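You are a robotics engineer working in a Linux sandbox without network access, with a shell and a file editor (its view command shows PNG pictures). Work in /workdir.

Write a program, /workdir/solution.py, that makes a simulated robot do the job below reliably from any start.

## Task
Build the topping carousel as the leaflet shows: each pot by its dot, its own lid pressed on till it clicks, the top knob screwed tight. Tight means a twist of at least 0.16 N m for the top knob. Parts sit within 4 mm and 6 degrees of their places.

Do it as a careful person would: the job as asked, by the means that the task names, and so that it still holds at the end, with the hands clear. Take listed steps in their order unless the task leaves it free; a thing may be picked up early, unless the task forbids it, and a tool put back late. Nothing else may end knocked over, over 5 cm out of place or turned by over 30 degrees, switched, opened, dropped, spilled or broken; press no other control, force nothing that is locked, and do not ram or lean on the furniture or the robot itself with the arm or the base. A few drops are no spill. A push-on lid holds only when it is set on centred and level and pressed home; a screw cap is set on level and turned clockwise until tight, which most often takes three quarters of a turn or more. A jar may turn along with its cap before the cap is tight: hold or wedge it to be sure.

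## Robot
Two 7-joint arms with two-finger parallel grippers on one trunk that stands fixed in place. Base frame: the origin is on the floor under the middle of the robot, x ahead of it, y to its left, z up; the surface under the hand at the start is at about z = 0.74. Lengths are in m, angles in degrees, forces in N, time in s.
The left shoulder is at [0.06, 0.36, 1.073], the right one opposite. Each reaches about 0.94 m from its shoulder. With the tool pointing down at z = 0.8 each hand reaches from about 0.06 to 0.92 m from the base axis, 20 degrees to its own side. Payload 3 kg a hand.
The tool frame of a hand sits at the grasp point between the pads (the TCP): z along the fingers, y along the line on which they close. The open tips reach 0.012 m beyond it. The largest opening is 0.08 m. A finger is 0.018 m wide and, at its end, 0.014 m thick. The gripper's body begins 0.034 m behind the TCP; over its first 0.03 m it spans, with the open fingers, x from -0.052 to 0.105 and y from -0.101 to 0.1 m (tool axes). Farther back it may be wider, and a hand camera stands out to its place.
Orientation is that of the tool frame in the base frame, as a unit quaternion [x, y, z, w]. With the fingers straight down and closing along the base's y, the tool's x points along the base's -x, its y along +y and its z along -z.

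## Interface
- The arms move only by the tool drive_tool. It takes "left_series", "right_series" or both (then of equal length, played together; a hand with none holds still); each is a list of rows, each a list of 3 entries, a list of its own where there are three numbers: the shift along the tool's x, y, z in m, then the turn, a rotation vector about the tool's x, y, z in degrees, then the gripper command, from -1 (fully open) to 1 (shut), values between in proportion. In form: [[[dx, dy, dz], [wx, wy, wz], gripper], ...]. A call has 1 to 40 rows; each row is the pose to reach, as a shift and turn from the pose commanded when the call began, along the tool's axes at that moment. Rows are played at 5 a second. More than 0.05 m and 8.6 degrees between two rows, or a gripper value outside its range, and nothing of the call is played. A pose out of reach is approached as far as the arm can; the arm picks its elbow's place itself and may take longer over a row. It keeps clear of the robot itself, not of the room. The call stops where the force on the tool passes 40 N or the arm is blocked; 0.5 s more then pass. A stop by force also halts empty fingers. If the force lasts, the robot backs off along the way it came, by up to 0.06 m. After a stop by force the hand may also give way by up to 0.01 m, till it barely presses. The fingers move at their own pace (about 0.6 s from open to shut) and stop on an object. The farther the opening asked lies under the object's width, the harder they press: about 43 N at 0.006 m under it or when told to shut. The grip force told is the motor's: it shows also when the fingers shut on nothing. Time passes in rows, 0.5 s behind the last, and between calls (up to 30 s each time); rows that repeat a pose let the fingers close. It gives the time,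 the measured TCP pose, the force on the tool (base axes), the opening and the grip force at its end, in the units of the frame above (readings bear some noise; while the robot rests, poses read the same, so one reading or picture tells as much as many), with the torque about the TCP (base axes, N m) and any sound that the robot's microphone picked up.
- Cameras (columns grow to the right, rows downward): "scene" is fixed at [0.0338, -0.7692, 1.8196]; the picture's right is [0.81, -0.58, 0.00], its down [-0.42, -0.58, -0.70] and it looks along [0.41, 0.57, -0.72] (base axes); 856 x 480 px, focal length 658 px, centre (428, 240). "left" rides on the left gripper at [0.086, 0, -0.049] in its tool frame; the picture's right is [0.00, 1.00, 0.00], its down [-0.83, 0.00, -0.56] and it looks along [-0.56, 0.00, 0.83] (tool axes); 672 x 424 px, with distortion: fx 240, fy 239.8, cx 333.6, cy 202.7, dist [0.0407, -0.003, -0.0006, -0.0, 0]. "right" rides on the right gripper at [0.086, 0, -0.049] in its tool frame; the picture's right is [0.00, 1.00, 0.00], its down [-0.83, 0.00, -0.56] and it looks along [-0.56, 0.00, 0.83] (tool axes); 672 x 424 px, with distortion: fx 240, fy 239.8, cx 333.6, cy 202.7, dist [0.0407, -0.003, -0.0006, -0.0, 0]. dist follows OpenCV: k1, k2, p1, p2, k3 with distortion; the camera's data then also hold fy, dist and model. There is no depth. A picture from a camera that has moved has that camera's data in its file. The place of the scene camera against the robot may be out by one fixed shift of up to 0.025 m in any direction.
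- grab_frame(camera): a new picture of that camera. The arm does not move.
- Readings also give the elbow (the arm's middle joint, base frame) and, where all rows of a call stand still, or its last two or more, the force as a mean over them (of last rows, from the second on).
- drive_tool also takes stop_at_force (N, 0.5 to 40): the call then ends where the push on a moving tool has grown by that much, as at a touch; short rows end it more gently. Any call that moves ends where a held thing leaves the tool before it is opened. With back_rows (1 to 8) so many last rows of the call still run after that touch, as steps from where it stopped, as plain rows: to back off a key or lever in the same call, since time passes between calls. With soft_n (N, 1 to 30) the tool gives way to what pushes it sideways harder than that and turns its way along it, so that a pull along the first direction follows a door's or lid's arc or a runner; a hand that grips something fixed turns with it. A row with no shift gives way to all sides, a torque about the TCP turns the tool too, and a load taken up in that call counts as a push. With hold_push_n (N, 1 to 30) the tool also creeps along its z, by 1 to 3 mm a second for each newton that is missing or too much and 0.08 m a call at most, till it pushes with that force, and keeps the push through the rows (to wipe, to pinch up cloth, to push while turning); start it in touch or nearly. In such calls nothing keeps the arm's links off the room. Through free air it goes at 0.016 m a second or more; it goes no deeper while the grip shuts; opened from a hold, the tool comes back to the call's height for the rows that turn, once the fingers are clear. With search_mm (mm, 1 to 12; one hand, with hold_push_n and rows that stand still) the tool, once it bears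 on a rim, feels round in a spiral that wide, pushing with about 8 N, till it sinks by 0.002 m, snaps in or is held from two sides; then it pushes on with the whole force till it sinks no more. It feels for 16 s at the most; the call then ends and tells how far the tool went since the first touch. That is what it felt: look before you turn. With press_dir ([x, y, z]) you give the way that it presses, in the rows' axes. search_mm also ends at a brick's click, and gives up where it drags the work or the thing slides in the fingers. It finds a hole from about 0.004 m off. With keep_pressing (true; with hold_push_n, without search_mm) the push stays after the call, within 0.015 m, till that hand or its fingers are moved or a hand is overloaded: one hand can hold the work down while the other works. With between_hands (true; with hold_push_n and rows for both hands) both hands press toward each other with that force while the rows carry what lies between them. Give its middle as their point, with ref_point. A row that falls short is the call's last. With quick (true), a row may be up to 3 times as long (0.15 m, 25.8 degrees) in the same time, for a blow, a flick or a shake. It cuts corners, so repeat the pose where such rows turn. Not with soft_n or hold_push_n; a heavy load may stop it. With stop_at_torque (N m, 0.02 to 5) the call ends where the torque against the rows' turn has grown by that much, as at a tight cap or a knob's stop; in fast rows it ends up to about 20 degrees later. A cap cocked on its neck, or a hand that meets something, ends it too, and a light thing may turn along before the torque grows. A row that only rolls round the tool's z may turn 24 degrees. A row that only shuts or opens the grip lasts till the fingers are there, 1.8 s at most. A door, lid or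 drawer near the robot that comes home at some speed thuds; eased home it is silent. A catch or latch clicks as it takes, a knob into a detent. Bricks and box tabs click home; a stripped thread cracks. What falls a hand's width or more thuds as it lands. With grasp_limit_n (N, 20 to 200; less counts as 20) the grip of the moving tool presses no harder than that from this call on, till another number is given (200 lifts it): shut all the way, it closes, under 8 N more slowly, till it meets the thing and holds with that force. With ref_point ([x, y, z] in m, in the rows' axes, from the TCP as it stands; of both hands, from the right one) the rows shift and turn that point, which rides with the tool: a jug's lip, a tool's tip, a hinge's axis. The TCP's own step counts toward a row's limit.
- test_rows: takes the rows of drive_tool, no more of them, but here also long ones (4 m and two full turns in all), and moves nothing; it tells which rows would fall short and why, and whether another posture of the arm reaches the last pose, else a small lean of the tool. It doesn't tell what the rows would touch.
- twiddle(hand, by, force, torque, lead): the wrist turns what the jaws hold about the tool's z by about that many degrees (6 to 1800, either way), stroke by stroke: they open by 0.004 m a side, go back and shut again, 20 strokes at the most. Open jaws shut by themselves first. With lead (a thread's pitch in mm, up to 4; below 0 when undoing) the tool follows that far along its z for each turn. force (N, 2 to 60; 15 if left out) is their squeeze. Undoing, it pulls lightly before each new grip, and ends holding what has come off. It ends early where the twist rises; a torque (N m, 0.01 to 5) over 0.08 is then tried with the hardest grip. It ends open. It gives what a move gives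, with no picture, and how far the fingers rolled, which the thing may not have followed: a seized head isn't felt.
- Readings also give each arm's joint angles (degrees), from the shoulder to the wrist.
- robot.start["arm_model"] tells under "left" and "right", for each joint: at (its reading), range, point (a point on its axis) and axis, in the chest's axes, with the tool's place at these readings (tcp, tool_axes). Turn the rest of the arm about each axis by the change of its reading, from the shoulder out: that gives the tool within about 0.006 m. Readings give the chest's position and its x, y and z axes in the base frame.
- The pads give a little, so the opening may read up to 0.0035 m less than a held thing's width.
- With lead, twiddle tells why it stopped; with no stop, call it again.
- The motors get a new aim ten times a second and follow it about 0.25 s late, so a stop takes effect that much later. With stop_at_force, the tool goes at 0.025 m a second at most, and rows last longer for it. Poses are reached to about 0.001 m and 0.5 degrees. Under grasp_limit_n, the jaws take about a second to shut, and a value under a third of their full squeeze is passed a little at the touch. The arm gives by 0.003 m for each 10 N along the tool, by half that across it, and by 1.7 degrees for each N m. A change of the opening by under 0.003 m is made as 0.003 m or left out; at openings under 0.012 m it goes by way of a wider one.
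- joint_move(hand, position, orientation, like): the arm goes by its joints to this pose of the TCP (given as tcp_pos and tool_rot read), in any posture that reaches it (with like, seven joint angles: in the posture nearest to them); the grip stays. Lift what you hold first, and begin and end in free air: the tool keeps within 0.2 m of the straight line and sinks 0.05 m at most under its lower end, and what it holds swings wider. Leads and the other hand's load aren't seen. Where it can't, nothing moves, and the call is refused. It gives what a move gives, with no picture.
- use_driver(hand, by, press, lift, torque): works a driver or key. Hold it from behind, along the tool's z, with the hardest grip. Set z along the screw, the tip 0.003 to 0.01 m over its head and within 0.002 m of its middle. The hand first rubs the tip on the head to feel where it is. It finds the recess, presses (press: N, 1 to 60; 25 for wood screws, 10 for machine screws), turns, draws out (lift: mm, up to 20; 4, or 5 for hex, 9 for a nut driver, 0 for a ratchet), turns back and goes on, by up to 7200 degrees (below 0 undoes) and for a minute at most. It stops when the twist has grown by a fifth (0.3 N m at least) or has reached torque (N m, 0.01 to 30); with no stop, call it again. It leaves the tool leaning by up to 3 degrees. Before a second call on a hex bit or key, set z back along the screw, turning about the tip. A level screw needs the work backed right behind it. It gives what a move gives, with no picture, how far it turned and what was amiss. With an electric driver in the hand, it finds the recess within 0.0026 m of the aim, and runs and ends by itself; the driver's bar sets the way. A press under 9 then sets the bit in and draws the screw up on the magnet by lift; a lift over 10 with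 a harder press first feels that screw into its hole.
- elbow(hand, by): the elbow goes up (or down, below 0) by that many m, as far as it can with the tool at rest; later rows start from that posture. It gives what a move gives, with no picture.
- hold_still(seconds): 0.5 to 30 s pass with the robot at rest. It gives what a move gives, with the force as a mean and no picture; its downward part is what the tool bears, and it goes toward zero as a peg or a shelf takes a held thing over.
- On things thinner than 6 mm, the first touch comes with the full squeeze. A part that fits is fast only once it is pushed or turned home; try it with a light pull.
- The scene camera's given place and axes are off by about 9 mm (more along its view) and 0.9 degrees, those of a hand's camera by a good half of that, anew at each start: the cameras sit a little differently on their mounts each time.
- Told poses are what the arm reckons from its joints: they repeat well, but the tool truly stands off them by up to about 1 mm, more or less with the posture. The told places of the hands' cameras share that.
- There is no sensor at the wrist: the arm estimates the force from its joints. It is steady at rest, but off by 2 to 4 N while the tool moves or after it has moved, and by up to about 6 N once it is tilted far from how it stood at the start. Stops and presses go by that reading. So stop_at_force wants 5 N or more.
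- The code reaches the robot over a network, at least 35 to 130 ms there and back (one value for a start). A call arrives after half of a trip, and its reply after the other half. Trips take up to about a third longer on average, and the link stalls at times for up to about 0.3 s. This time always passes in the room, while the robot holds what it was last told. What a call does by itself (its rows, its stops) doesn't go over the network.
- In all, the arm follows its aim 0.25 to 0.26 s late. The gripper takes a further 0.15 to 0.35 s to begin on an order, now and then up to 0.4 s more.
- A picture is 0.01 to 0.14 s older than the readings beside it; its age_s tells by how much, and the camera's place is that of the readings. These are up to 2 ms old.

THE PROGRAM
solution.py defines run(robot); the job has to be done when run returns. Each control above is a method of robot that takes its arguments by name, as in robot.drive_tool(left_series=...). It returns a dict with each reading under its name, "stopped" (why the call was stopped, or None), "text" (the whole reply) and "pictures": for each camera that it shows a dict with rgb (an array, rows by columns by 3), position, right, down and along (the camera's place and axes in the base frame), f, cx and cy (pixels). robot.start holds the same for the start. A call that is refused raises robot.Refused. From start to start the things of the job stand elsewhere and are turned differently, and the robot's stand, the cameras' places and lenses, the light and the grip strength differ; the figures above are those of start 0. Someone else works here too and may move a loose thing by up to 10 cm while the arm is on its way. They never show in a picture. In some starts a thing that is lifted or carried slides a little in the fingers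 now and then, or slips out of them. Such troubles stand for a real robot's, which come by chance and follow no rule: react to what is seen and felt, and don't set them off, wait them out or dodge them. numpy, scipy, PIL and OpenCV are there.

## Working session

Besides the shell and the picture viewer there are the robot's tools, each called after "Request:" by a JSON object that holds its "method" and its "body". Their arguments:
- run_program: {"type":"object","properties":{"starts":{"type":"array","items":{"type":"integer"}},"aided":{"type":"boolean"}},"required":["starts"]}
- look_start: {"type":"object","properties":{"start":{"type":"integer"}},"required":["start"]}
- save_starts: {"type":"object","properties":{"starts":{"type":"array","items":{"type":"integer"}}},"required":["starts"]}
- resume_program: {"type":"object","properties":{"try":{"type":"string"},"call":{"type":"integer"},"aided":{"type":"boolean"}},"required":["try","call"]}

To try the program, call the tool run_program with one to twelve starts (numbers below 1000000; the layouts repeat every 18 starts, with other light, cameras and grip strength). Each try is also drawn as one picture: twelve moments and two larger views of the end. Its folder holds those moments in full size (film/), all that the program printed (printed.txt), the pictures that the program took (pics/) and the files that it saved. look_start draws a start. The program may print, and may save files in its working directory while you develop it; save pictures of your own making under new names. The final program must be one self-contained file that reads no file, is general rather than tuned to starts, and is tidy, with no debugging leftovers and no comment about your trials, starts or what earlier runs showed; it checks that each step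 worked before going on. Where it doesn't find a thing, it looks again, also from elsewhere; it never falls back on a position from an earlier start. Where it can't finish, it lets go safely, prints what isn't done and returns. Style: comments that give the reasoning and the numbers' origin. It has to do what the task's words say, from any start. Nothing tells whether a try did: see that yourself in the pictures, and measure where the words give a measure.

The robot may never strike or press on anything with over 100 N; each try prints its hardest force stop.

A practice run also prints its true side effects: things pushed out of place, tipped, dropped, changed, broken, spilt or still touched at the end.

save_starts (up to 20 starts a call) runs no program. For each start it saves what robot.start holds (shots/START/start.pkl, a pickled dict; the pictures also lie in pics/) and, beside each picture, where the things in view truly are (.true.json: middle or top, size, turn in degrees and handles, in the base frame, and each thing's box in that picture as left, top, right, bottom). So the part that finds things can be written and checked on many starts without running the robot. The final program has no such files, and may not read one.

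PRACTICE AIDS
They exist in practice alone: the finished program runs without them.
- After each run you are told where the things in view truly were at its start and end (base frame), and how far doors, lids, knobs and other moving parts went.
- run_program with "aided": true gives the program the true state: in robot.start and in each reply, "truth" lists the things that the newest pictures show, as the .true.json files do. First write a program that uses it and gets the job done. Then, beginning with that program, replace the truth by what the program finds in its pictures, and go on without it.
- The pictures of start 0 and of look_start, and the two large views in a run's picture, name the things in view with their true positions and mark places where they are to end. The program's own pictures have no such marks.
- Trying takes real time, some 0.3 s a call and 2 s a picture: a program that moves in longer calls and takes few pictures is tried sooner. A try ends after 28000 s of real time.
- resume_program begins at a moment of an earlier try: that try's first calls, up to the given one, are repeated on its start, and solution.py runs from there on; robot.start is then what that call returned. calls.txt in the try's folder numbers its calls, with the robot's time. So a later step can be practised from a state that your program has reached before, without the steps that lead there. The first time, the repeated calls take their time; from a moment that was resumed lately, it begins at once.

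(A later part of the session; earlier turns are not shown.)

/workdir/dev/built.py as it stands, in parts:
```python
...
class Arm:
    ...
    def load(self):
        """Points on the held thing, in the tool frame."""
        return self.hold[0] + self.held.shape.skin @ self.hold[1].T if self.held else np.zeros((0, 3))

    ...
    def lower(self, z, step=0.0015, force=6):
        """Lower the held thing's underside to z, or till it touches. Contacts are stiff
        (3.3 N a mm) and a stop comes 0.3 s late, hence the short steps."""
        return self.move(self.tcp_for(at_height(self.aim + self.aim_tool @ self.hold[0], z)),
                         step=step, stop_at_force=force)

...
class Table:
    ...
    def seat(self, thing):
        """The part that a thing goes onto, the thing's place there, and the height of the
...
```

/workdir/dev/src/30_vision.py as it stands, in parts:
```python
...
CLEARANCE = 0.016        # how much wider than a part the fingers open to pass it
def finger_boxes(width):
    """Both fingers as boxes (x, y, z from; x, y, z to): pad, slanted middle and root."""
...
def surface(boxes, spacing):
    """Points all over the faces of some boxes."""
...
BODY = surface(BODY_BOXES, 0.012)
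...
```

```bash
cd /workdir; sed -n 330,640p dev/src/60_job*; cat dev/build.py; cat dev/faults.py
```

```text
                lean = np.degrees(np.arctan2(axis @ heading(yaw), axis[2]))
                cost += 15 * abs(axis @ heading(yaw + 90))
                for aim in (0, -90, 90, 180):
                    wanted = pitch + wrap(lean - aim)
                    miss = abs(wanted - np.clip(wanted, *LEAN_RANGE))
                    if np.isfinite(cost) and miss < (12 if aim else play):
                        options.append((cost + abs(aim) / 15 + miss / 10 + abs(wanted) / 100,
                                        Grip(arm, yaw, pitch, shallow, None), np.clip(wanted, *LEAN_RANGE)))
        spots = self.table.free_spots(thing, (0.5, thing.pos[1]), away_from)
        for _, grip, end_pitch in sorted(options, key=lambda entry: entry[0])[:12]:
            load = (thing.to_base(thing.shape.skin) - thing.grip_point(*grip[1:4])) @ tool_rotation(*grip[1:3])
            if landing := self.landing(grip.arm, thing, load, grip.yaw, end_pitch, spots):
                note("stand up", thing.name, grip.arm.side, grip[1:], end_pitch, landing, _)  # DBG
                self.pick(thing, grip)
                self.set_down(grip.arm, *landing, end_pitch)
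                return True
        return False

    def make_room(self, thing):
        """Move the loose neighbour that most likely keeps the hands from a thing or its seat."""
        places = thing.pos, self.table.seat(thing)[1]
        near = [(min(apart(other.pos, place) for place in places) - other.top + TABLE_Z, other)
                for other in self.table.known() if not other.done and other is not thing]
        for gap, other in sorted(near, key=lambda entry: entry[0]):
            if gap < 0.1 and (self.stand_up if other.tilt > 8 else self.move_aside)(other, places):
                return
        raise Trouble("no hand could get at it")

    def advance(self, thing):
        """Take a part one step nearer to its seat: upright, then within one hand's reach, then home."""
        for other in self.table.known():
            self.table.rest(other)
        if thing.pos is None:
            self.find(thing)
            if thing.pos is None:
                raise Trouble("it is nowhere to be seen")
        elif thing.tilt > 8:
            if not self.stand_up(thing):
                self.make_room(thing)
        elif grip := self.grip_to_seat(thing):
            self.pick(thing, grip)
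            self.place(thing, grip)
            self.inspect(thing, grip.arm)
        elif not self.move_aside(thing):
            self.make_room(thing)

    # ------------------------------------------------------------------------ handling

    def pick(self, thing, grip):
        arm, table = grip.arm, self.table
        self.tried[thing.name].append(grip)
        self.take_turn(arm)
        self.travel(arm, thing.grip_point(*grip[1:4]) + HOVER * UP, grip.yaw, grip.pitch, thing.width + CLEARANCE)
        # A second look follows with the fingertips just over the thing, as it may be moved meanwhile.
        for span, height in ((0.012, thing.top + 0.022), (0.004, 0)):
            view = arm.look()
            table.watch(view, [thing])
            thing.doubted = not table.confirm([view], thing, span)
            if any(other.doubted and apart(other.pos, thing.pos) < 0.25 for other in table.known()):
                raise Trouble("something has been moved")
            if height and thing.kind == "lid" and shows_other_face(view, thing, table.known()):
                thing.turn_over()
                raise Trouble("it lies the other way round")
            table.rest(thing)
            point = thing.grip_point(*grip[1:4])
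            if arm.move(at_height(point, max(point[2], height)), step=0.005, rest=1, stop_at_force=7):
                if arm.tcp[2] > point[2] + 0.003:      # a touch any lower is a tray's rim
                    thing.doubted = True
                    raise Trouble("the hand met something on the way down")
                arm.move(arm.tcp + 0.0015 * UP)
        arm.move(opening=0, rest=3)
        if abs(arm.width - thing.width) > (0.003 if thing.tilt < 8 else 0.005):
            thing.doubted = True
            raise Trouble("the fingers did not close on it")
        # The jaws centre it along their line.
        thing.pos = thing.pos + arm.tool[:, 1] * ((arm.tcp - point) @ arm.tool[:, 1])
        self.came_from = [at_height(thing.pos, table.level(thing.pos))] * bool(thing.tilt < 0.01 and thing.pos[2] < TABLE_Z + 0.01)
        arm.take(thing)
        arm.heard = ""

    def remeasure(self, arm, view):
        """See how the held thing lies in the fingers, and return the pitch that sets it upright.

        It can slide in the pads' plane, turn about the closing line, and roll between the pads as
        they shut. What it seems to be off along that line is the camera's error, which the seat
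        in the same picture shares.
        """
        thing, (yaw, pitch) = arm.held, arm.angles()
        before = thing.pos, thing.rot
        spin = 6 * (thing.kind in FLAT)
        align([view], thing, 0.0045, (), range(-spin, spin + 1, 2), np.arange(-0.018, 0.004, 0.0015), 0.0015)
        adjust([view], [thing], (0.004, 0.002, 0.004, 0, 5, spin), yaw=yaw)
        edges = evidence([view], thing)[0]
        lean = np.degrees(np.arcsin(thing.rot[:, 2] @ heading(yaw)))
        note("in hand", thing.name, ((thing.pos - before[0]) @ about_z(yaw) * 1000).round(1), "lean %.1f e %.2f" % (lean, edges))  # DBG
        # Pitching the hand makes up for a lean, except for the knob, which is turned about the tool's z.
        if edges < SEEN or abs(lean) > (3.5 if thing.kind == "knob" else 12):
            thing.pos, thing.rot = before
            raise Trouble("it does not lie in the fingers as it should")
        if abs(lean) < 2 or thing.kind == "knob":      # within the fit's scatter
            thing.rot, lean = about_z(thing.yaw), 0
        arm.take(thing)
        return pitch + lean

    def set_down(self, arm, spot, yaw, pitch):
        thing, down = arm.held, spot + stand_off(arm.load(), pitch) * UP
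        self.travel(arm, down + BERTH * UP, yaw, pitch)
        arm.move(down - 0.002 * UP, step=0.0015, stop_at_force=6)
        arm.let_go()
        upright = thing.tilt < 35
        if upright:
            thing.pos, thing.rot = at_height(thing.pos, spot[2]), about_z(thing.yaw)
        arm.rise(HOVER)
        thing.doubted = not (upright and abs(pitch) < 45 and self.table.confirm([arm.look()], thing, 0.012))

    def line_up(self, thing, grip):
        """Carry the held thing over its seat, measure both there, and bring it down to the mouth."""
        arm, table = grip.arm, self.table
        yaw, pitch = grip.end_yaw, grip.pitch
        for _ in range(3):
            guide, seat, _ = table.seat(thing)
            over = at_height(seat, self.hover_height(thing))
            self.travel(arm, arm.tcp_for(over, tool_rotation(yaw, pitch)), yaw, pitch)
            view = arm.look()
            pitch = self.remeasure(arm, view)
            if thing.kind == "turntable":      # it hides the foot, last seen just before
                break
            if not table.confirm_base([view]):
                table["foot"].doubted = True
                raise Trouble("the carousel is not where it was")
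            if guide is not table.base() and not table.confirm([view], guide, 0.005):
                guide.doubted = True
                raise Trouble(f"the {guide.name} is not in its place")
            if apart(table.seat(thing)[1], seat) < 0.012:
                break
        _, seat, mouth = table.seat(thing)
        if thing.kind == "tier":
            yaw += wrap(*table.turn_due(thing))
        table["foot"].doubted = True           # should what follows fail, it gets a fresh look
        if arm.move(arm.tcp_for(at_height(seat, mouth + 0.008), tool_rotation(yaw, pitch)), yaw, pitch,
                    step=0.005, rest=1, stop_at_force=7):
            raise Trouble("something is in the way")

    def place(self, thing, grip):
        """Put the held thing in its seat, and let go of it."""
        arm, table = grip.arm, self.table
        # A knob that is on its stud already stays there: lifted, it might take the carousel along.
        if thing.kind != "knob" or apart(thing.pos, table["foot"].pos) > 0.006:
            self.line_up(thing, grip)
        _, seat, mouth = table.seat(thing)
        if thing.kind == "knob":
            self.screw_on(arm)
        else:
            if thing.kind in STACK:
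                self.thread(arm, self.release_height(thing))
            else:
                self.sink(arm, seat, mouth)
            if thing.kind == "lid":
                self.press(arm, seat)
            arm.let_go()
        table["foot"].doubted = False
        thing.pos = seat
        table.settle(thing)

    def feel_for_bore(self, arm):
        arm.move(rest=1, hold_push_n=10, search_mm=4, press_dir=(-UP @ arm.aim_tool).tolist())

    def thread(self, arm, depth):
        """Slide the held part down the spindle. It may stand on the tip, and it may catch where
        the stud widens into the shaft, 0.013 m lower."""
        thing, past = arm.held, SPINDLE_TIP - 0.02
        for _ in range(3):
            if thing.pos[2] < past + 0.002 or not arm.lower(past):
                break
            self.feel_for_bore(arm)
        if thing.pos[2] > past + 0.002:
            raise Trouble("it did not go onto the spindle")
        for _ in range(4):                     # the bore has 0.3 mm of play and rubs on the way
            if thing.pos[2] > depth + 0.008:
                arm.lower(depth + 0.005, step=0.004, force=14)
        if thing.pos[2] > depth + 0.015:
            raise Trouble("it sticks on the spindle")
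        if thing.pos[2] > depth + 0.001:
            arm.lower(depth - 0.002 * (thing.kind in ("spacer", "tier")))

    def sink(self, arm, seat, mouth):
        """Lower the held thing into its seat. If it lands on the rim, lift it and try a little
        to the side: rubbing round would only spin the turntable."""
        thing = arm.held
        for offset in 0.0016 * np.array(NUDGES) @ about_z(arm.angles()[0]).T:
            if offset.any():
                arm.move(arm.tcp_for(at_height(seat + offset, mouth + 0.004)), step=0.003, rest=1)
            arm.lower(seat[2] - 0.004)
            if thing.pos[2] < (seat[2] + mouth) / 2:
                return
            arm.rise(0.005)
        raise Trouble("it did not go into its seat")

    def press(self, arm, seat):
        """Lids snap home between 14 and 20 N; a call is cut off at 40 N."""
        for force in (22, 12):
            if "snap" not in arm.heard:
                arm.lower(seat[2] - 0.016, step=0.001, force=force)
        if "snap" not in arm.heard:
            raise Trouble("it did not click")

    def screw_on(self, arm):
        """Set the knob on the stud and turn it till it is tight."""
        knob = arm.held
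        if knob.pos[2] > SPINDLE_TIP + 0.004:
            arm.lower(SPINDLE_TIP - 0.008, step=0.001, force=5)
            if knob.pos[2] > SPINDLE_TIP - 0.002:
                self.feel_for_bore(arm)
        arm.held, knob.doubted, stops = None, True, 0
        # The thread takes six turns. One stop may be a false reading, so it takes two.
        for _ in range(10):
            stops += arm.twiddle(720, TIGHT)
            if stops == 2:
                knob.doubted = False
                return
        raise Trouble("it did not come tight")

    def inspect(self, thing, arm):
        """Draw the hand up and see whether the thing sits where it belongs. If one picture
        leaves doubt, the thing is looked at from all round before the next step."""
        table = self.table
        arm.rise(max(HOVER, SPINDLE_TIP + 0.03 - arm.aim[2] if thing.kind in STACK else 0))
        view = arm.look()
        table.confirm_base([view])
        table.watch(view, [thing])
        aside, lean = (0.001, 0) if thing.kind in STACK else (0.002, 3)
        slack = aside, aside, 0.004, lean, lean, table.slack(thing)[5]
        if table.confirm([view], thing, 0.0015, slack, lifts=np.arange(0, 0.012, 0.002)) and table.seated(thing):
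            table.settle(thing)
        else:
            thing.doubted = True
        if thing.kind == "knob":  # DBG
            table.confirm([view], table["tier"], 0.003, turns=range(-20, 21, 2)); table.seated(table["tier"])  # DBG

    def put_back(self, arm):
        """Set the held thing on the table, where it came from if that can be done."""
        thing = arm.held
        if apart(thing.pos, self.table["foot"].pos) < 0.1:
            with contextlib.suppress(Trouble):     # straight up and out of its seat
                arm.rise(max(0, self.hover_height(thing) - thing.pos[2]))
        for spot in self.came_from + self.table.free_spots(thing, (0.45, thing.pos[1])):
            if arm.held and (landing := self.landing(arm, thing, arm.load(), *arm.angles(), [spot])):
                with contextlib.suppress(Trouble):
                    self.set_down(arm, *landing, arm.angles()[1])
        if arm.held:                           # there is no way to a free spot: down where it is
            with contextlib.suppress(Trouble):
                arm.lower(TABLE_Z, step=0.003)
            thing.doubted = True
            arm.let_go()

    def recover(self):
        """Leave both hands empty and raised."""
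        for arm in self.arms:
            with contextlib.suppress(Trouble):
                if arm.held:
                    self.put_back(arm)
                if not arm.parked:
                    arm.move(opening=min(OPEN, max(arm.opening, arm.width + CLEARANCE)), rest=2)
                    arm.rise(max(0, 0.96 - arm.aim[2]))

    def build(self):
        """Work through the leaflet. Each round first finds whatever has gone from its place."""
        self.survey()
        table, rounds = self.table, collections.Counter()
        for thing in table.things:
            thing.doubted = thing.pos is None
        while True:
            thing = (next((thing for thing in table.things[::-1] if thing.doubted), None)
                     or next((table[name] for name in ORDER if not table[name].done), None))
            if thing is None or rounds[thing, thing.doubted] == TRIES:
                return
            rounds[thing, thing.doubted] += 1
            note("=====", thing.name, "find" * thing.doubted)  # DBG
            try:
                self.find(thing) if thing.doubted else self.advance(thing)
            except Trouble as trouble:
                print(f"{thing.name}: {trouble}")
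                note("TROUBLE", thing.name, trouble)  # DBG
                self.recover()


def run(robot):
    job = Job(robot)
    try:
        job.build()
    except Trouble as trouble:
        print(trouble)
    for arm in job.arms:
        with contextlib.suppress(Trouble):
            job.park(arm)
    missing = [name for name in ORDER if not job.table[name].done]
    print("Not done: " + ", ".join(missing) if missing else "The carousel is built.")
    return job  # DBG
import glob,sys,re
src=''.join(open(f).read() for f in sorted(glob.glob('/workdir/dev/src/[0-9]*.py')))
dev=src+open('/workdir/dev/debug.py').read()
open('/workdir/dev/built.py','w').write(dev)
if __name__=='__main__':
    final=''.join(l for l in src.splitlines(True) if '# DBG' not in l)
    open('/workdir/solution.py','w').write(final if 'final' in sys.argv else dev+(open('/workdir/dev/faults.py').read() if 'faults' in sys.argv else ''))
    compile(final,'f','exec'); print(len(final.splitlines()),'lines')

# ---- development only: let go of some parts on the way, to practise the recovery
import random as _random
_DROPS = []
_order = Arm.order
def _order_drop(self, control, **kw):
    rows = kw.get(self.side + '_series')
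    if control == 'drive_tool' and len(kw) == 1 and self.held and self.held.name in _DROPS and len(rows) > 12 and np.linalg.norm(rows[-1][0]) > 0.1:
        _DROPS.remove(self.held.name)
        k = _random.randint(max(4, len(rows) // 3), len(rows) - 4)
        note('DROP', self.held.name, k, len(rows))
        rows = [[r[0], r[1], 1.0 if i < k else float(np.clip(1 - 2 * (self.span + 0.012) / OPEN, -1, 1))] for i, r in enumerate(rows[:k + 4])]
        r = _order(self, control, **{self.side + '_series': rows})
        note('   at', self.tcp, r.get('heard'))
        r = _order(self, control, **{self.side + '_series': [[[0, 0, 0], [0, 0, 0], 1.0]] * 4})
        return dict(r, stopped='dropped')
    return _order(self, control, **kw)
Arm.order = _order_drop
_build = Job.build
def _build_drop(self):
    _random.seed(int(self.arms[0].tcp[0] * 1e4) + SEED)
    _DROPS[:] = _random.sample(CANDIDATES, COUNT)
    print('drops', _DROPS)
    _build(self)
Job.build = _build_drop
_inspect = Job.inspect
_AGAIN = [True]
def _inspect_knob(self, thing, arm):
    if thing.kind == 'knob' and _AGAIN and KNOB_TEST:
        _AGAIN.pop()
        yaw = arm.angles()[0]
        r = arm.order('hold_still', seconds=1); note('TORQUE open', r[arm.side + '_torque'])
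        arm.move(opening=0, rest=4)
        for d in (0, 1, 2, 3, 4, 5, 6, 8, 10, 13, 16, 20):
            arm.move(yaw=yaw + d, rest=2)
            r = arm.order('hold_still', seconds=0.5); note('TORQUE', d, '%.1f' % wrap(bearing(arm.tool[:, 1]) - 90 - yaw), r[arm.side + '_torque'])
        arm.move(opening=0.048, rest=3)
        r = arm.order('hold_still', seconds=1); note('TORQUE open', r[arm.side + '_torque'])
        _inspect(self, thing, arm)
        thing.done = False
        return
    _inspect(self, thing, arm)
Job.inspect = _inspect_knob
SEED, COUNT, KNOB_TEST = 0, 4, True
CANDIDATES = ['ring', 'yellow lid', 'green lid', 'red lid', 'spacer', 'tier', 'knob', 'green bottle', 'red bottle']
```

```bash
cd /workdir; sed -n 52,84p dev/src/50_table*; cat dev/debug.py; cat dev/sub.py; ls; ls dev; ls runs 2>/dev/null | tail -20
```

```text
            guide = self["turntable"]
            well = WELL_CIRCLE * heading(60 * DOTS.index(thing.colour))
            return guide, guide.to_base(well + 0.0045 * UP), guide.pos[2] + 0.014
        if thing.kind == "lid":
            guide = self[f"{thing.colour} pot"]
            return guide, guide.pos + 0.0323 * UP, guide.top
        if thing.kind == "bottle":
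            # The leaflet has the red bottle over the orange pot, the green one over the red pot.
            guide = self["tier"]
            side = np.sign(guide.rot[:, 0] @ self["turntable"].rot[:, 0])
            side *= 1 if thing.colour == "red" else -1
            return guide, guide.to_base([side * TIER_WELL, 0, 0.003]), guide.pos[2] + 0.014
        guide = self["tier"] if thing.kind == "knob" else self.base()
        return guide, at_height(guide.pos, TABLE_Z + STACK[thing.kind]), SPINDLE_TIP

    def turn_due(self, thing):
        """By how much a thing has to be turned on its way, and after what angle that repeats."""
        if thing.kind == "tier":               # it lies along the line from orange to red
            return self["turntable"].yaw - thing.yaw, 180
        if thing.kind == "turntable":          # it lay as the leaflet draws it
            return self.first_yaw - thing.yaw, 360
        return 0, YAW_STEP

    def seated(self, thing):
        """Whether a thing is home. Its seat holds it to 1 mm; one that has missed it stands
        0.01 m higher, or leans."""
        off = thing.pos - self.seat(thing)[1]
        turn = wrap(*self.turn_due(thing)) if thing.kind == "tier" else 0
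        note("SEATED", thing.name, (off * 1000).round(1), "tilt %.1f turn %.1f" % (thing.tilt, turn))  # DBG
        return abs(off).max() < 0.005 and thing.tilt < 6 and abs(turn) < 4

    def settle(self, thing):
        thing.pos, thing.rot = at_height(thing.pos, self.seat(thing)[1][2]), about_z(thing.yaw)


# ---- development only
import time as _time, pickle as _pickle, re as _re
_NOTES, _CALLS, _T, _LIVE = [], [], [0.0], []
def note(*a):
    if isinstance(a[0], Arm):
        arm, r, goal, opt = a
        extra = [l for l in r['text'].split('\n') if not _re.match(r'(time_s|left_|right_|chest|head|stops so far|\w+ joints allow)', l)]
        a = ('    mv', arm.side[0], 'goal', goal[:3].round(4), '%.0f/%.0f' % tuple(goal[3:]), 'err', ((arm.tcp - goal[:3]) * 1000).round(1), 'F', arm.force, 'w', arm.width, 'j', np.round(arm.joints).astype(int), ' '.join(f'{k[:9]}={v}' for k, v in opt.items() if k != 'press_dir'), '|'.join(extra).replace("the force on the tool changed by as much as was asked; the commanded pose now lies on the row's line, as far along as the tool got", 'touch')[:300])
    with np.printoptions(precision=4, suppress=True, linewidth=300):
        _NOTES.append('%3d %6.1f ' % (len(_CALLS), _T[0]) + ' '.join('%.4g' % x if isinstance(x, float) else str(x) for x in a))
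class _Recorder:
    def __init__(s, robot):
        s.robot, s.start, s.Refused = robot, robot.start, robot.Refused
    def __getattr__(s, name):
        def call(**kw):
            r = getattr(s.robot, name)(**kw)
            _T[0] = r.get('time_s', _T[0])
            _CALLS.append((name, kw, {k: ({c: {a: b for a, b in p.items() if a != 'rgb'} for c, p in v.items()} if k == 'pictures' else v) for k, v in r.items()}))
            return r
        return call
_run = run
def run(robot):
    t0 = _time.process_time()
    _LIVE[:] = [1] * (type(robot).__name__ != 'Replay')
    try:
        return _run(_Recorder(robot))
    finally:
        note('cpu', _time.process_time() - t0)
        if type(robot).__name__ != 'Replay':
            open('notes.txt', 'w').write('\n'.join(_NOTES) + '\n')
            _pickle.dump((robot.start, _CALLS), open('calls.pkl', 'wb'))
_survey = Job.survey
def _survey_dump(self):
    _survey(self)
    if type(getattr(self.arms[0].robot, 'robot', self.arms[0].robot)).__name__ != 'Replay':
        _pickle.dump(([(t.pos, t.rot) for t in self.table.things], {k: (v.heights if isinstance(v, Relief) else v) for k, v in self.table.__dict__.items() if k != 'things'}), open('table.pkl', 'wb'))
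Job.survey = _survey_dump
_view_init = View.__init__
def _view_numbered(s, picture, camera, width):
    _view_init(s, picture, camera, width); s.call = len(_CALLS) - 1
View.__init__ = _view_numbered
_search_fallen = Table.search_fallen
def _search_kept(s, views, thing):
    import gzip, os
    st = dict(call=len(_CALLS), name=thing.name, things=[(t.pos, t.rot, t.done) for t in s.things],
              table={k: (v.heights.astype(np.float32) if isinstance(v, Relief) else v) for k, v in s.__dict__.items() if k != 'things'},
              views=[(v.call, dict(v.camera.__dict__), v.width) for v in views])
    _search_fallen(s, views, thing)
    st['old'] = (thing.pos, thing.rot)
    if _LIVE:
        _pickle.dump(st, gzip.open('ep_%03d.pkl' % len(_CALLS), 'wb'))
Table.search_fallen = _search_kept
def sub(f,a,b):
    f='/workdir/dev/src/'+{'1':'10_head','2':'20_shapes','3':'30_vision','4':'40_arm','5':'50_table','6':'60_job'}[str(f)]+'.py'
    s=open(f).read(); assert s.count(a)==1,(f,a,s.count(a)); open(f,'w').write(s.replace(a,b))
dev
pics
runs
shots
solution.py
start0
b2.py
b2s.py
bench.py
build.py
built.py
built_v1.py
data.py
debug.py
dump.py
eps
faults.py
g1.py
g2.py
g3.py
geo.py
ideal.py
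k1.py
kin.py
l2.py
l3.py
l4.py
l5.py
left0.png
left1.png
lib.py
lids.py
logm.py
low.py
m.png
m0.npy
m0r.npy
m2.png
mini.py
mont.py
n1.py
p.py
r1.py
right0.png
right1.png
s1.py
s2.py
s3.py
s4.py
scene0.png
scene1.png
src
src_v1
src_v2
src_v3
sub.py
survey.py
t1.py
t10.py
t2.py
t3.py
t4.py
t5.py
t6.py
t7.py
t8.py
t9.py
table.pkl
v.sh
why.py
024_start10
024_start11
024_start12
024_start14
024_start15
024_start9
025_start10
026_start10
027_start18
027_start19
027_start20
027_start21
027_start22
027_start23
028_start19
028_start24
028_start25
028_start26
028_start27
028_start28
```

```bash
cd /workdir; grep -h -B8 "did not click" runs/02[4-8]*/notes.txt | cut -c1-260 | head -80; echo; grep -h "stop_at_f=22" runs/028*/notes.txt | cut -c1-250 | head -20
```

```text
167  367.7 in hand yellow lid [-0.5  0.5  0.2] lean 1.8 e 0.57
167  367.7 confirm turntable [0.6667 0.2745 0.776 ] [-0.7  0.4 -0. ] yaw 91.1 tilt 0.0 e 0.54 c 0.84
167  367.7 dots [0.7 0.  0.  0.3 0.  0. ]
167  367.7 confirm yellow pot [0.594  0.2309 0.7798] [ 1.1  2.1 -0.7] yaw -0.0 tilt 0.0 e 0.66 c 0.91
168  370.0     mv r goal [0.5946 0.2308 0.8464] 40/-0 err [-0.6  0.1 -1.4] F [0.4 1.6 2. ] w 0.055 j [48 67 -1 46  0 68  8] stop_at_f=7 
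169  373.4     mv r goal [0.5945 0.2308 0.8237] 40/-0 err [-0.2  0.   6.4] F [1.  0.3 3.6] w 0.055 j [48 68  0 45  1 67  8] stop_at_f=6 stopped in row 14 (right hand): touch
170  377.2     mv r goal [0.5945 0.2308 0.8117] 40/-0 err [-0.9  0.9 17.5] F [-1.7 -0.2  6. ] w 0.055 j [48 68  0 46  0 66  8] stop_at_f=22 stopped in row 16 (right hand): touch
171  379.6     mv r goal [0.5945 0.2308 0.8117] 40/-0 err [-0.8  0.9 17.8] F [-1.1 -1.2  4.5] w 0.055 j [48 68  0 46  0 66  8] stop_at_f=12 stopped in row 9 (right hand): touch
171  379.6 TROUBLE yellow lid it did not click
--
221  534.5 in hand purple lid [ 0.2 -0.3 -4.3] lean 2.1 e 0.56
221  534.5 confirm turntable [0.6811 0.3018 0.776 ] [ 2.3  1.2 -0. ] yaw 94.8 tilt 0.0 e 0.46 c 0.91
221  534.5 dots [4.9 0.  0.  0.  0.  0. ]
221  534.5 confirm purple pot [0.6054 0.3359 0.78  ] [ 1.1 -0.6 -0.5] yaw 5.3 tilt 0.0 e 0.38 c 0.66
222  536.6     mv l goal [0.6053 0.3349 0.8531] 100/-13 err [-0.5 -0.  -0.4] F [-1.   1.2  0.7] w 0.0547 j [  4  20  -3 129  27  32  78] stop_at_f=7 
223  540.3     mv l goal [0.6052 0.3349 0.8304] 100/-13 err [0.7 0.5 6.8] F [-0.2  1.8  2. ] w 0.0547 j [  4  22  -2 128  28  30  77] stop_at_f=6 stopped in row 15 (left hand): touch
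224  544.1     mv l goal [0.6052 0.3349 0.8184] 100/-13 err [ 0.8  0.1 16.5] F [0.  3.3 4.1] w 0.0546 j [  4  22  -2 128  29  29  76] stop_at_f=22 stopped in row 16 (left hand): touch
225  546.4     mv l goal [0.6052 0.3349 0.8184] 100/-13 err [ 0.6 -1.2 16.4] F [0.1 2.6 3.2] w 0.0546 j [  4  22  -2 129  29  29  77] stop_at_f=12 stopped in row 9 (left hand): touch
225  546.4 TROUBLE purple lid it did not click

157  341.2     mv l goal [0.6055 0.2588 0.8116] 20/2 err [ 0.8 -1.5 16.4] F [ 0.2 -1.8  3.9] w 0.055 j [ 18  24  -7 127   4  27  29] stop_at_f=22 heard: snap|stopped in row 16 (left hand): touch
171  373.7     mv l goal [0.6016 0.3446 0.8142] -30/15 err [ 0.9  0.5 12.9] F [ 0.6 -1.9  3. ] w 0.0545 j [-27  24  25 137 -10   8 -26] stop_at_f=22 heard: snap|stopped in row 16 (left hand): touch
193  419.1     mv l goal [0.6793 0.3867 0.8117] -90/0 err [ 1.9  0.5 13.8] F [ 0.5 -3.   3.4] w 0.0543 j [-33  38  32 110 -31  40 -73] stop_at_f=22 heard: snap|stopped in row 18 (left hand): touch
232  506.9     mv l goal [0.7576 0.3422 0.8118] -160/0 err [ 1.5 -0.1 13.2] F [ 0.4 -2.1  3. ] w 0.0542 j [  -7   44   10   90  -10   45 -153] stop_at_f=22 heard: snap|stopped in row 17 (left hand): touch
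246  539.3     mv l goal [0.7536 0.2529 0.812 ] -80/-0 err [ 0.8 -0.  14.1] F [ 1.7 -1.   3.4] w 0.0545 j [ 10  45  -1  89   1  46 -72] stop_at_f=22 heard: snap|stopped in row 18 (left hand): touch
271  595.8     mv l goal [0.6768 0.2171 0.8124] 60/0 err [ 3.2 -1.  10.8] F [-0.4 -2.1 22.7] w 0.0553 j [ 28  36 -16 108  15  38  64] stop_at_f=22 heard: snap
170  377.2     mv r goal [0.5945 0.2308 0.8117] 40/-0 err [-0.9  0.9 17.5] F [-1.7 -0.2  6. ] w 0.055 j [48 68  0 46  0 66  8] stop_at_f=22 stopped in row 16 (right hand): touch
204  463.5     mv r goal [0.5933 0.2302 0.8125] 40/-0 err [ 0.3  1.1 15.6] F [-3.2 -0.1  5.2] w 0.0543 j [47 67  2 47 -2 65  9] stop_at_f=22 heard: snap|stopped in row 18 (right hand): touch
228  523.4     mv l goal [0.5932 0.3172 0.8161] 90/-15 err [ 0.7  1.3 13.3] F [-1.4  0.8  4.7] w 0.0544 j [  7  22  -4 129  32  32  65] stop_at_f=22 heard: snap|stopped in row 15 (left hand): touch
243  559.3     mv l goal [0.6702 0.3609 0.8107] -100/0 err [ 2.4  1.1 15.2] F [ 0.7 -1.5  3. ] w 0.055 j [-21  34  21 113 -20  36 -88] stop_at_f=22 heard: snap|stopped in row 16 (left hand): touch
272  633.5     mv l goal [0.7455 0.3144 0.8139] -160/-0 err [ 1.8  0.6 14.2] F [1.9 0.  3.7] w 0.0541 j [  -3   42    8   94   -8   44 -152] stop_at_f=22 heard: snap|stopped in row 18 (left hand): touch
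286  664.0     mv l goal [0.7387 0.2272 0.8129] -160/15 err [ 2.7  0.6 16.1] F [0.1 0.9 2.9] w 0.0549 j [   0   51   13   76   -4   67 -148] stop_at_f=22 heard: snap|stopped in row 18 (left hand): touch
314  735.2     mv l goal [0.6622 0.188  0.8138] 60/0 err [ 1.  -0.1 12.7] F [1.3 1.2 1.5] w 0.055 j [-13  38  31 108 -29  41  94] stop_at_f=22 heard: snap|stopped in row 16 (left hand): touch
160  378.2     mv r goal [0.5227 0.2906 0.812 ] 40/0 err [ 0.1  0.9 15.4] F [-0.6 -1.5  4.9] w 0.0551 j [52 69  5 45 -5 66 16] stop_at_f=22 heard: snap|stopped in row 16 (right hand): touch
176  420.9     mv l goal [0.5256 0.3773 0.8111] -40/-0 err [ 0.4  0.5 15.4] F [-0.8 -0.2  3. ] w 0.0545 j [-30  16  25 143 -18  23 -30] stop_at_f=22 heard: snap|stopped in row 13 (left hand): touch
193  458.3     mv l goal [0.6018 0.4184 0.8128] -100/15 err [ 1.4  0.9 14.8] F [0.6 0.4 3.7] w 0.0545 j [-59  38  49 124 -23  38 -97] stop_at_f=22 heard: snap|stopped in row 16 (left hand): touch
273  630.4     mv l goal [0.6752 0.3715 0.8126] -160/0 err [ 1.9 -0.5 14.5] F [-0.2  0.4  2.8] w 0.0548 j [ -28   36   27  112  -26   38 -145] stop_at_f=22 heard: snap|stopped in row 16 (left hand): touch
287  661.4     mv l goal [0.6696 0.2836 0.8121] -90/0 err [ 1.2 -0.3 13.8] F [-0.1 -0.7  4. ] w 0.0551 j [-11  34  18 112 -17  37 -72] stop_at_f=22 heard: snap|stopped in row 16 (left hand): touch
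301  693.6     mv l goal [0.5922 0.2441 0.8143] 60/0 err [ 1.1 -0.5 13.5] F [-0.1  0.1  4.4] w 0.0545 j [ 19  23  -7 128   5  30  69] stop_at_f=22 heard: snap|stopped in row 16 (left hand): touch
160  356.5     mv l goal [0.6085 0.2529 0.8165] 30/-0 err [ 1.9 -0.5  8.7] F [-2.5 -0.7 22.3] w 0.0551 j [ 18  25  -7 125   6  30  37] stop_at_f=22 heard: snap
```

```bash
cd /workdir; grep -h "TROUBLE" runs/02[7-8]*/notes.txt | cut -c12-120 | sort | uniq -c | sort -rn; grep -B5 "not in its place" runs/02[4-8]*/notes.txt | cut -c1-260 | head -80
```

```text
      7 TROUBLE yellow lid it did not go into its seat
      3 TROUBLE purple lid something has been moved
      1 TROUBLE yellow pot something has been moved
      1 TROUBLE yellow lid something has been moved
      1 TROUBLE yellow lid it did not click
      1 TROUBLE white lid the white pot is not in its place
      1 TROUBLE turntable it slipped out of the fingers
      1 TROUBLE red lid something has been moved
      1 TROUBLE red lid it slipped out of the fingers
      1 TROUBLE red bottle the tier is not in its place
      1 TROUBLE purple lid it did not click
      1 TROUBLE orange lid stopped in row 1 (left hand): the force on the tool passed its limit at 40 N (the readings
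      1 TROUBLE orange lid something has been moved
      1 TROUBLE green lid it did not go into its seat
runs/028_start24/notes.txt-389 1246.0     mv l goal [0.6731 0.3284 1.0064] -90/0 err [-0.1  0.1 -1.1] F [ 0.6  0.8 -2.2] w 0.0204 j [ -9  15  13 109  -4  56 -84]  
runs/028_start24/notes.txt-390 1246.0 in hand red bottle [ 0.4 -0.1 -0.1] lean -0.9 e 0.55
runs/028_start24/notes.txt-390 1246.0 confirm turntable [0.668  0.2756 0.776 ] [-0.6  0.2 -0. ] yaw 85.4 tilt 0.0 e 0.38 c 0.90
runs/028_start24/notes.txt-390 1246.0 dots [1.2 0.  0.5 0.  0.  0. ]
runs/028_start24/notes.txt-390 1246.0 confirm tier [0.6671 0.2737 0.8758] [-0.7 -1.5  0.4] yaw 85.6 tilt 0.0 e 0.38 c 0.00
runs/028_start24/notes.txt:390 1246.0 TROUBLE red bottle the tier is not in its place
--
runs/028_start26/notes.txt-306  735.5     mv l goal [0.7611 0.2593 0.8739] -160/0 err [ 0.7  0.3 -0.9] F [0.1 1.3 0. ] w 0.0547 j [   1   41    9   88   -8   51 -148]  
runs/028_start26/notes.txt-307  735.5 in hand white lid [ 0.5  0.5 -2.8] lean 1.5 e 0.46
runs/028_start26/notes.txt-307  735.5 confirm turntable [0.6862 0.3002 0.776 ] [ 0.2 -2.4  0. ] yaw 91.0 tilt 0.0 e 0.31 c 0.83
runs/028_start26/notes.txt-307  735.5 dots [2. 0. 0. 0. 0. 0.]
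runs/028_start26/notes.txt-307  735.5 confirm white pot [0.7561 0.2599 0.7801] [-5.   2.3 -0.4] yaw -1.3 tilt 0.0 e 0.36 c 0.26
runs/028_start26/notes.txt:307  735.5 TROUBLE white lid the white pot is not in its place
```

```bash
cd /workdir; cp -r dev/src dev/src_v4; cat > /tmp/e.py <<'EOF'
import sys; sys.path.insert(0,'/workdir/dev'); from sub import sub
sub(4, '''        own = np.vstack([surface(finger_boxes(width), 0.006), BODY, self.load()])
''', '''        pads_shut = finger_boxes(width - CLEARANCE)[[0, 3]]
        own = np.vstack([surface([*finger_boxes(width), *pads_shut], 0.006), BODY, self.load()])
''')
sub(6, '''        """Lids snap home between 14 and 20 N; a call is cut off at 40 N."""
        for force in (22, 12):
            if "snap" not in arm.heard:
                arm.lower(seat[2] - 0.016, step=0.001, force=force)
''', '''        """Most lids snap home between 14 and 20 N. A call is cut off at 40 N, and the arm
        gives by 0.003 m for each 10 N, so the aim lies well below the seat."""
        for push, below in ((25, 0.016), (32, 0.02)):
            if "snap" not in arm.heard:
                arm.lower(seat[2] - below, step=0.001, force=max(5, push - max(3, arm.force[2])))
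''')
EOF
python3 /tmp/e.py; python3 dev/build.py
```

```text
1853 lines
```

Request:
{"method": "run_program", "body": {"starts": [29,30,31,32,33,34], "aided": true}}

```text
start 29: the program ran to its end; ended at 1060 s after 368 calls; force stops 0; side effects: none; picture: runs/029_start29/film.png
truly, at the start (base frame, m): marble foot middle [0.661, 0.179, 0.829], turned 125.0 degrees; bearing ring middle [0.55, 0.691, 0.746], turned -166.0 degrees; turntable middle [0.606, 0.458, 0.764], turned -90.0 degrees; salsa pot middle [0.603, -0.094, 0.765], turned -90.0 degrees; sour cream pot middle [0.71, -0.021, 0.765], turned 115.0 degrees; guacamole pot middle [0.393, 0.013, 0.761], turned 4.0 degrees; cheese dip pot middle [0.685, -0.094, 0.765], turned -90.0 degrees; pickled onion pot middle [0.603, -0.012, 0.765], turned -90.0 degrees; sweet corn pot middle [0.521, -0.094, 0.765], turned -90.0 degrees; spacer column middle [0.736, 0.721, 0.77], turned 151.0 degrees; bottle tier middle [0.773, 0.44, 0.759], turned -90.0 degrees; red sauce bottle middle [0.772, -0.252, 0.789], turned -176.0 degrees; green sauce bottle middle [0.913, -0.091, 0.785], turned -47.0 degrees; red lid middle [0.51, -0.356, 0.747], turned -81.0 degrees; white lid middle [0.603, -0.176, 0.751], turned -90.0 degrees; green lid middle [0.693, -0.261, 0.751], turned 58.0 degrees
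truly, at the end (base frame, m): marble foot middle [0.661, 0.179, 0.829], turned 125.0 degrees; turntable middle [0.661, 0.179, 0.796], turned -93.0 degrees; salsa pot middle [0.657, 0.093, 0.802], turned -94.0 degrees; sour cream pot middle [0.733, 0.133, 0.802], turned 111.0 degrees; guacamole pot middle [0.737, 0.219, 0.802], turned 1.0 degrees; cheese dip pot middle [0.665, 0.265, 0.802], turned -62.0 degrees; pickled onion pot middle [0.588, 0.226, 0.802], turned -92.0 degrees; sweet corn pot middle [0.585, 0.14, 0.802], turned -32.0 degrees; spacer column middle [0.661, 0.18, 0.846], turned 152.0 degrees; bottle tier middle [0.661, 0.18, 0.89], turned -95.0 degrees; red sauce bottle middle [0.665, 0.235, 0.925], turned -176.0 degrees; green sauce bottle middle [0.656, 0.125, 0.925], turned 3.0 degrees; red lid middle [0.657, 0.093, 0.82], turned -80.0 degrees; white lid middle [0.733, 0.133, 0.82], turned -89.0 degrees; green lid middle [0.737, 0.219, 0.82], turned 90.0 degrees; orange lid middle [0.665, 0.265, 0.82], turned -39.0 degrees
knob: the grip shut on nothing
The carousel is built.

start 30: the program ran to its end; ended at 1048 s after 364 calls; force stops 0; side effects: none; picture: runs/029_start30/film.png
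truly, at the start (base frame, m): marble foot middle [0.587, 0.178, 0.829], turned 41.0 degrees; bearing ring middle [0.766, 0.598, 0.75], turned -90.0 degrees; turntable middle [0.606, 0.458, 0.764], turned -90.0 degrees; salsa pot middle [0.603, -0.094, 0.765], turned -90.0 degrees; sour cream pot middle [0.683, -0.003, 0.765], turned 94.0 degrees; guacamole pot middle [0.384, 0.034, 0.761], turned -133.0 degrees; cheese dip pot middle [0.685, -0.094, 0.765], turned -90.0 degrees; pickled onion pot middle [0.603, -0.012, 0.765], turned -90.0 degrees; sweet corn pot middle [0.521, -0.094, 0.765], turned -90.0 degrees; spacer column middle [0.563, 0.679, 0.77], turned -155.0 degrees; bottle tier middle [0.773, 0.44, 0.759], turned -90.0 degrees; red sauce bottle middle [0.75, 0.009, 0.789], turned -167.0 degrees; green sauce bottle middle [0.891, -0.057, 0.785], turned -25.0 degrees; red lid middle [0.437, -0.268, 0.747], turned 44.0 degrees; white lid middle [0.603, -0.176, 0.751], turned -90.0 degrees; green lid middle [0.778, -0.376, 0.747], turned 139.0 degrees
truly, at the end (base frame, m): turntable middle [0.587, 0.179, 0.796], turned -91.0 degrees; sour cream pot middle [0.661, 0.135, 0.802], turned -156.0 degrees; guacamole pot middle [0.662, 0.221, 0.802], turned -133.0 degrees; pickled onion pot middle [0.513, 0.223, 0.802], turned -90.0 degrees; sweet corn pot middle [0.512, 0.136, 0.802], turned -31.0 degrees; bottle tier middle [0.587, 0.178, 0.89], turned -91.0 degrees; red sauce bottle middle [0.587, 0.232, 0.925], turned -167.0 degrees; green sauce bottle middle [0.586, 0.124, 0.925], turned 35.0 degrees; red lid middle [0.586, 0.092, 0.82], turned 24.0 degrees; white lid middle [0.661, 0.135, 0.82], turned -87.0 degrees; green lid middle [0.662,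 0.221, 0.82], turned 66.0 degrees; orange lid middle [0.587, 0.265, 0.82], turned -38.0 degrees; purple lid middle [0.513, 0.223, 0.82], turned -88.0 degrees; yellow lid middle [0.512, 0.136, 0.82], turned -114.0 degrees; top knob middle [0.587, 0.178, 0.921], turned -17.0 degrees
ring: something has been moved
green lid: it slipped out of the fingers
The carousel is built.

start 31: the program ran to its end; ended at 988 s after 361 calls; force stops 0; side effects: none; picture: runs/029_start31/film.png
truly, at the start (base frame, m): marble foot middle [0.657, 0.184, 0.829], turned -70.0 degrees; bearing ring middle [0.816, 0.598, 0.75], turned -90.0 degrees; turntable middle [0.656, 0.458, 0.764], turned -90.0 degrees; salsa pot middle [0.653, -0.094, 0.765], turned -90.0 degrees; sour cream pot middle [0.746, 0.003, 0.765], turned -117.0 degrees; guacamole pot middle [0.382, 0.069, 0.761], turned -45.0 degrees; cheese dip pot middle [0.735, -0.094, 0.765], turned -90.0 degrees; pickled onion pot middle [0.653, -0.012, 0.765], turned -90.0 degrees; sweet corn pot middle [0.571, -0.094, 0.765], turned -90.0 degrees; spacer column middle [0.414, 0.531, 0.77], turned -12.0 degrees; bottle tier middle [0.823, 0.44, 0.759], turned -90.0 degrees; red sauce bottle middle [0.572, -0.027, 0.789], turned -161.0 degrees; green sauce bottle middle [0.811, -0.07, 0.789], turned 123.0 degrees; red lid middle [0.437, -0.359, 0.747], turned 178.0 degrees; white lid middle [0.653, -0.176, 0.751], turned -90.0 degrees; green lid middle [0.809, -0.248, 0.751], turned -90.0 degrees
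truly, at the end (base frame, m): marble foot middle [0.657, 0.184, 0.829], turned -70.0 degrees; turntable middle [0.657, 0.184, 0.796], turned -95.0 degrees; salsa pot middle [0.65, 0.098, 0.802], turned -95.0 degrees; sour cream pot middle [0.728, 0.135, 0.802], turned -121.0 degrees; guacamole pot middle [0.735, 0.221, 0.802], turned -50.0 degrees; pickled onion pot middle [0.586, 0.233, 0.802], turned -173.0 degrees; sweet corn pot middle [0.579, 0.147, 0.802], turned -25.0 degrees; bottle tier middle [0.657, 0.184, 0.89], turned -96.0 degrees; red sauce bottle middle [0.662, 0.237, 0.925], turned -161.0 degrees; green sauce bottle middle [0.651, 0.129, 0.925], turned 122.0 degrees; red lid middle [0.65, 0.098, 0.82], turned -121.0 degrees; white lid middle [0.728, 0.135, 0.82], turned 1.0 degrees; green lid middle [0.735, 0.221, 0.82], turned -88.0 degrees; orange lid middle [0.664, 0.27, 0.82], turned -40.0 degrees; purple lid middle [0.586, 0.233, 0.82], turned -131.0 degrees; yellow lid middle [0.579, 0.147, 0.82], turned -114.0 degrees
The carousel is built.

start 32: the program ran to its end; ended at 974 s after 364 calls; force stops 0; side effects: none; picture: runs/029_start32/film.png
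truly, at the start (base frame, m): marble foot middle [0.613, 0.236, 0.829], turned 166.0 degrees; bearing ring middle [0.572, 0.791, 0.746], turned -99.0 degrees; turntable middle [0.606, 0.508, 0.764], turned -90.0 degrees; salsa pot middle [0.603, -0.044, 0.765], turned -90.0 degrees; sour cream pot middle [0.752, 0.032, 0.765], turned -86.0 degrees; guacamole pot middle [0.521, 0.038, 0.765], turned -90.0 degrees; cheese dip pot middle [0.685, -0.044, 0.765], turned -90.0 degrees; pickled onion pot middle [0.603, 0.038, 0.765], turned -90.0 degrees; sweet corn pot middle [0.521, -0.044, 0.765], turned -90.0 degrees; spacer column middle [0.403, 0.654, 0.77], turned -84.0 degrees; bottle tier middle [0.773, 0.49, 0.759], turned -90.0 degrees; red sauce bottle middle [0.876, 0.216, 0.785], turned -106.0 degrees; green sauce bottle middle [0.849, 0.013, 0.785], turned 129.0 degrees; red lid middle [0.51, -0.216, 0.751], turned 78.0 degrees; white lid middle [0.603, -0.126, 0.751], turned -90.0 degrees; green lid middle [0.761, -0.318, 0.747], turned 31.0 degrees
truly, at the end (base frame, m): turntable middle [0.613, 0.236, 0.796], turned -95.0 degrees; salsa pot middle [0.606, 0.15, 0.802], turned -94.0 degrees; sour cream pot middle [0.684, 0.187, 0.802], turned -169.0 degrees; guacamole pot middle [0.691, 0.273, 0.802], turned -94.0 degrees; cheese dip pot middle [0.62, 0.322, 0.802], turned -65.0 degrees; pickled onion pot middle [0.543, 0.285, 0.802], turned -93.0 degrees; sweet corn pot middle [0.536, 0.2, 0.802], turned -36.0 degrees; bottle tier middle [0.614, 0.236, 0.89], turned -96.0 degrees; red sauce bottle middle [0.618, 0.289, 0.925], turned 134.0 degrees; green sauce bottle middle [0.607, 0.181, 0.925], turned 149.0 degrees; red lid middle [0.606,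 0.15, 0.82], turned 108.0 degrees; white lid middle [0.684, 0.187, 0.82], turned -88.0 degrees; green lid middle [0.691, 0.273, 0.82], turned 32.0 degrees; orange lid middle [0.62, 0.322, 0.82], turned -29.0 degrees; purple lid middle [0.543, 0.285, 0.82], turned -90.0 degrees; yellow lid middle [0.536, 0.2, 0.82], turned -126.0 degrees
white pot: it slipped out of the fingers
The carousel is built.

start 33: the program ran to its end; ended at 916 s after 337 calls; force stops 0; side effects: none; picture: runs/029_start33/film.png
truly, at the start (base frame, m): marble foot middle [0.667, 0.175, 0.829], turned -95.0 degrees; bearing ring middle [0.815, 0.575, 0.75], turned -95.0 degrees; turntable middle [0.644, 0.45, 0.764], turned -95.0 degrees; salsa pot middle [0.653, -0.094, 0.765], turned -90.0 degrees; sour cream pot middle [0.805, -0.016, 0.765], turned -5.0 degrees; guacamole pot middle [0.571, -0.012, 0.765], turned -90.0 degrees; cheese dip pot middle [0.735, -0.094, 0.765], turned -90.0 degrees; pickled onion pot middle [0.653, -0.012, 0.765], turned -90.0 degrees; sweet corn pot middle [0.571, -0.094, 0.765], turned -90.0 degrees; spacer column middle [0.609, 0.744, 0.77], turned -32.0 degrees; bottle tier middle [0.809, 0.417, 0.759], turned -95.0 degrees; red sauce bottle middle [0.827, 0.107, 0.785], turned 145.0 degrees; green sauce bottle middle [0.43, -0.04, 0.785], turned -117.0 degrees; red lid middle [0.393, -0.18, 0.747], turned -145.0 degrees; white lid middle [0.653, -0.176, 0.751], turned -90.0 degrees; green lid middle [0.734, -0.267, 0.751], turned -87.0 degrees
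truly, at the end (base frame, m): turntable middle [0.667, 0.175, 0.796], turned -102.0 degrees; sour cream pot middle [0.731, 0.116, 0.802], turned -2.0 degrees; guacamole pot middle [0.75, 0.201, 0.802], turned -96.0 degrees; pickled onion pot middle [0.603, 0.232, 0.802], turned -95.0 degrees; sweet corn pot middle [0.585, 0.148, 0.802], turned -47.0 degrees; bottle tier middle [0.667, 0.174, 0.89], turned -102.0 degrees; red sauce bottle middle [0.679, 0.227, 0.925], turned 145.0 degrees; green sauce bottle middle [0.654, 0.121, 0.925], turned -88.0 degrees; red lid middle [0.649, 0.091, 0.82], turned -105.0 degrees; white lid middle [0.731, 0.116, 0.82], turned -10.0 degrees; green lid middle [0.75, 0.201, 0.82], turned -67.0 degrees; orange lid middle [0.686, 0.259, 0.82], turned -51.0 degrees; purple lid middle [0.603, 0.232, 0.82], turned -93.0 degrees; yellow lid middle [0.585, 0.148, 0.82], turned -27.0 degrees; top knob middle [0.667, 0.175, 0.921], turned 110.0 degrees
The carousel is built.

start 34: the program ran to its end; ended at 989 s after 351 calls; force stops 0; side effects: none; picture: runs/029_start34/film.png
truly, at the start (base frame, m): marble foot middle [0.6, 0.233, 0.829], turned -4.0 degrees; bearing ring middle [0.778, 0.66, 0.75], turned -28.0 degrees; turntable middle [0.606, 0.508, 0.764], turned -90.0 degrees; salsa pot middle [0.603, -0.044, 0.765], turned -90.0 degrees; sour cream pot middle [0.685, 0.038, 0.765], turned -90.0 degrees; guacamole pot middle [0.405, 0.064, 0.761], turned 96.0 degrees; cheese dip pot middle [0.685, -0.044, 0.765], turned -90.0 degrees; pickled onion pot middle [0.611, 0.03, 0.765], turned 84.0 degrees; sweet corn pot middle [0.521, -0.044, 0.765], turned -90.0 degrees; spacer column middle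 [0.443, 0.766, 0.77], turned 29.0 degrees; bottle tier middle [0.773, 0.49, 0.759], turned -90.0 degrees; red sauce bottle middle [0.748, 0.145, 0.785], turned 89.0 degrees; green sauce bottle middle [0.902, 0.098, 0.785], turned -31.0 degrees; red lid middle [0.516, -0.335, 0.747], turned 36.0 degrees; white lid middle [0.603, -0.126, 0.751], turned -90.0 degrees; green lid middle [0.639, -0.318, 0.747], turned 29.0 degrees
truly, at the end (base frame, m): turntable middle [0.6, 0.233, 0.796], turned -91.0 degrees; sour cream pot middle [0.674, 0.19, 0.802], turned -90.0 degrees; guacamole pot middle [0.675, 0.276, 0.802], turned 96.0 degrees; pickled onion pot middle [0.526, 0.277, 0.802], turned 14.0 degrees; sweet corn pot middle [0.525, 0.191, 0.802], turned -32.0 degrees; bottle tier middle [0.6, 0.233, 0.89], turned -94.0 degrees; red sauce bottle middle [0.603, 0.286, 0.925], turned 89.0 degrees; green sauce bottle middle [0.596, 0.178, 0.925], turned 9.0 degrees; red lid middle [0.599, 0.147, 0.82], turned 36.0 degrees; white lid middle [0.674, 0.19, 0.82], turned -88.0 degrees; green lid middle [0.675, 0.276, 0.82], turned 31.0 degrees; orange lid middle [0.601, 0.319, 0.82], turned -39.0 degrees; purple lid middle [0.526, 0.277, 0.82], turned -90.0 degrees; yellow lid middle [0.525, 0.191, 0.82], turned 161.0 degrees; top knob middle [0.6, 0.233, 0.921], turned -105.0 degrees
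ring: something has been moved
The carousel is built.
```

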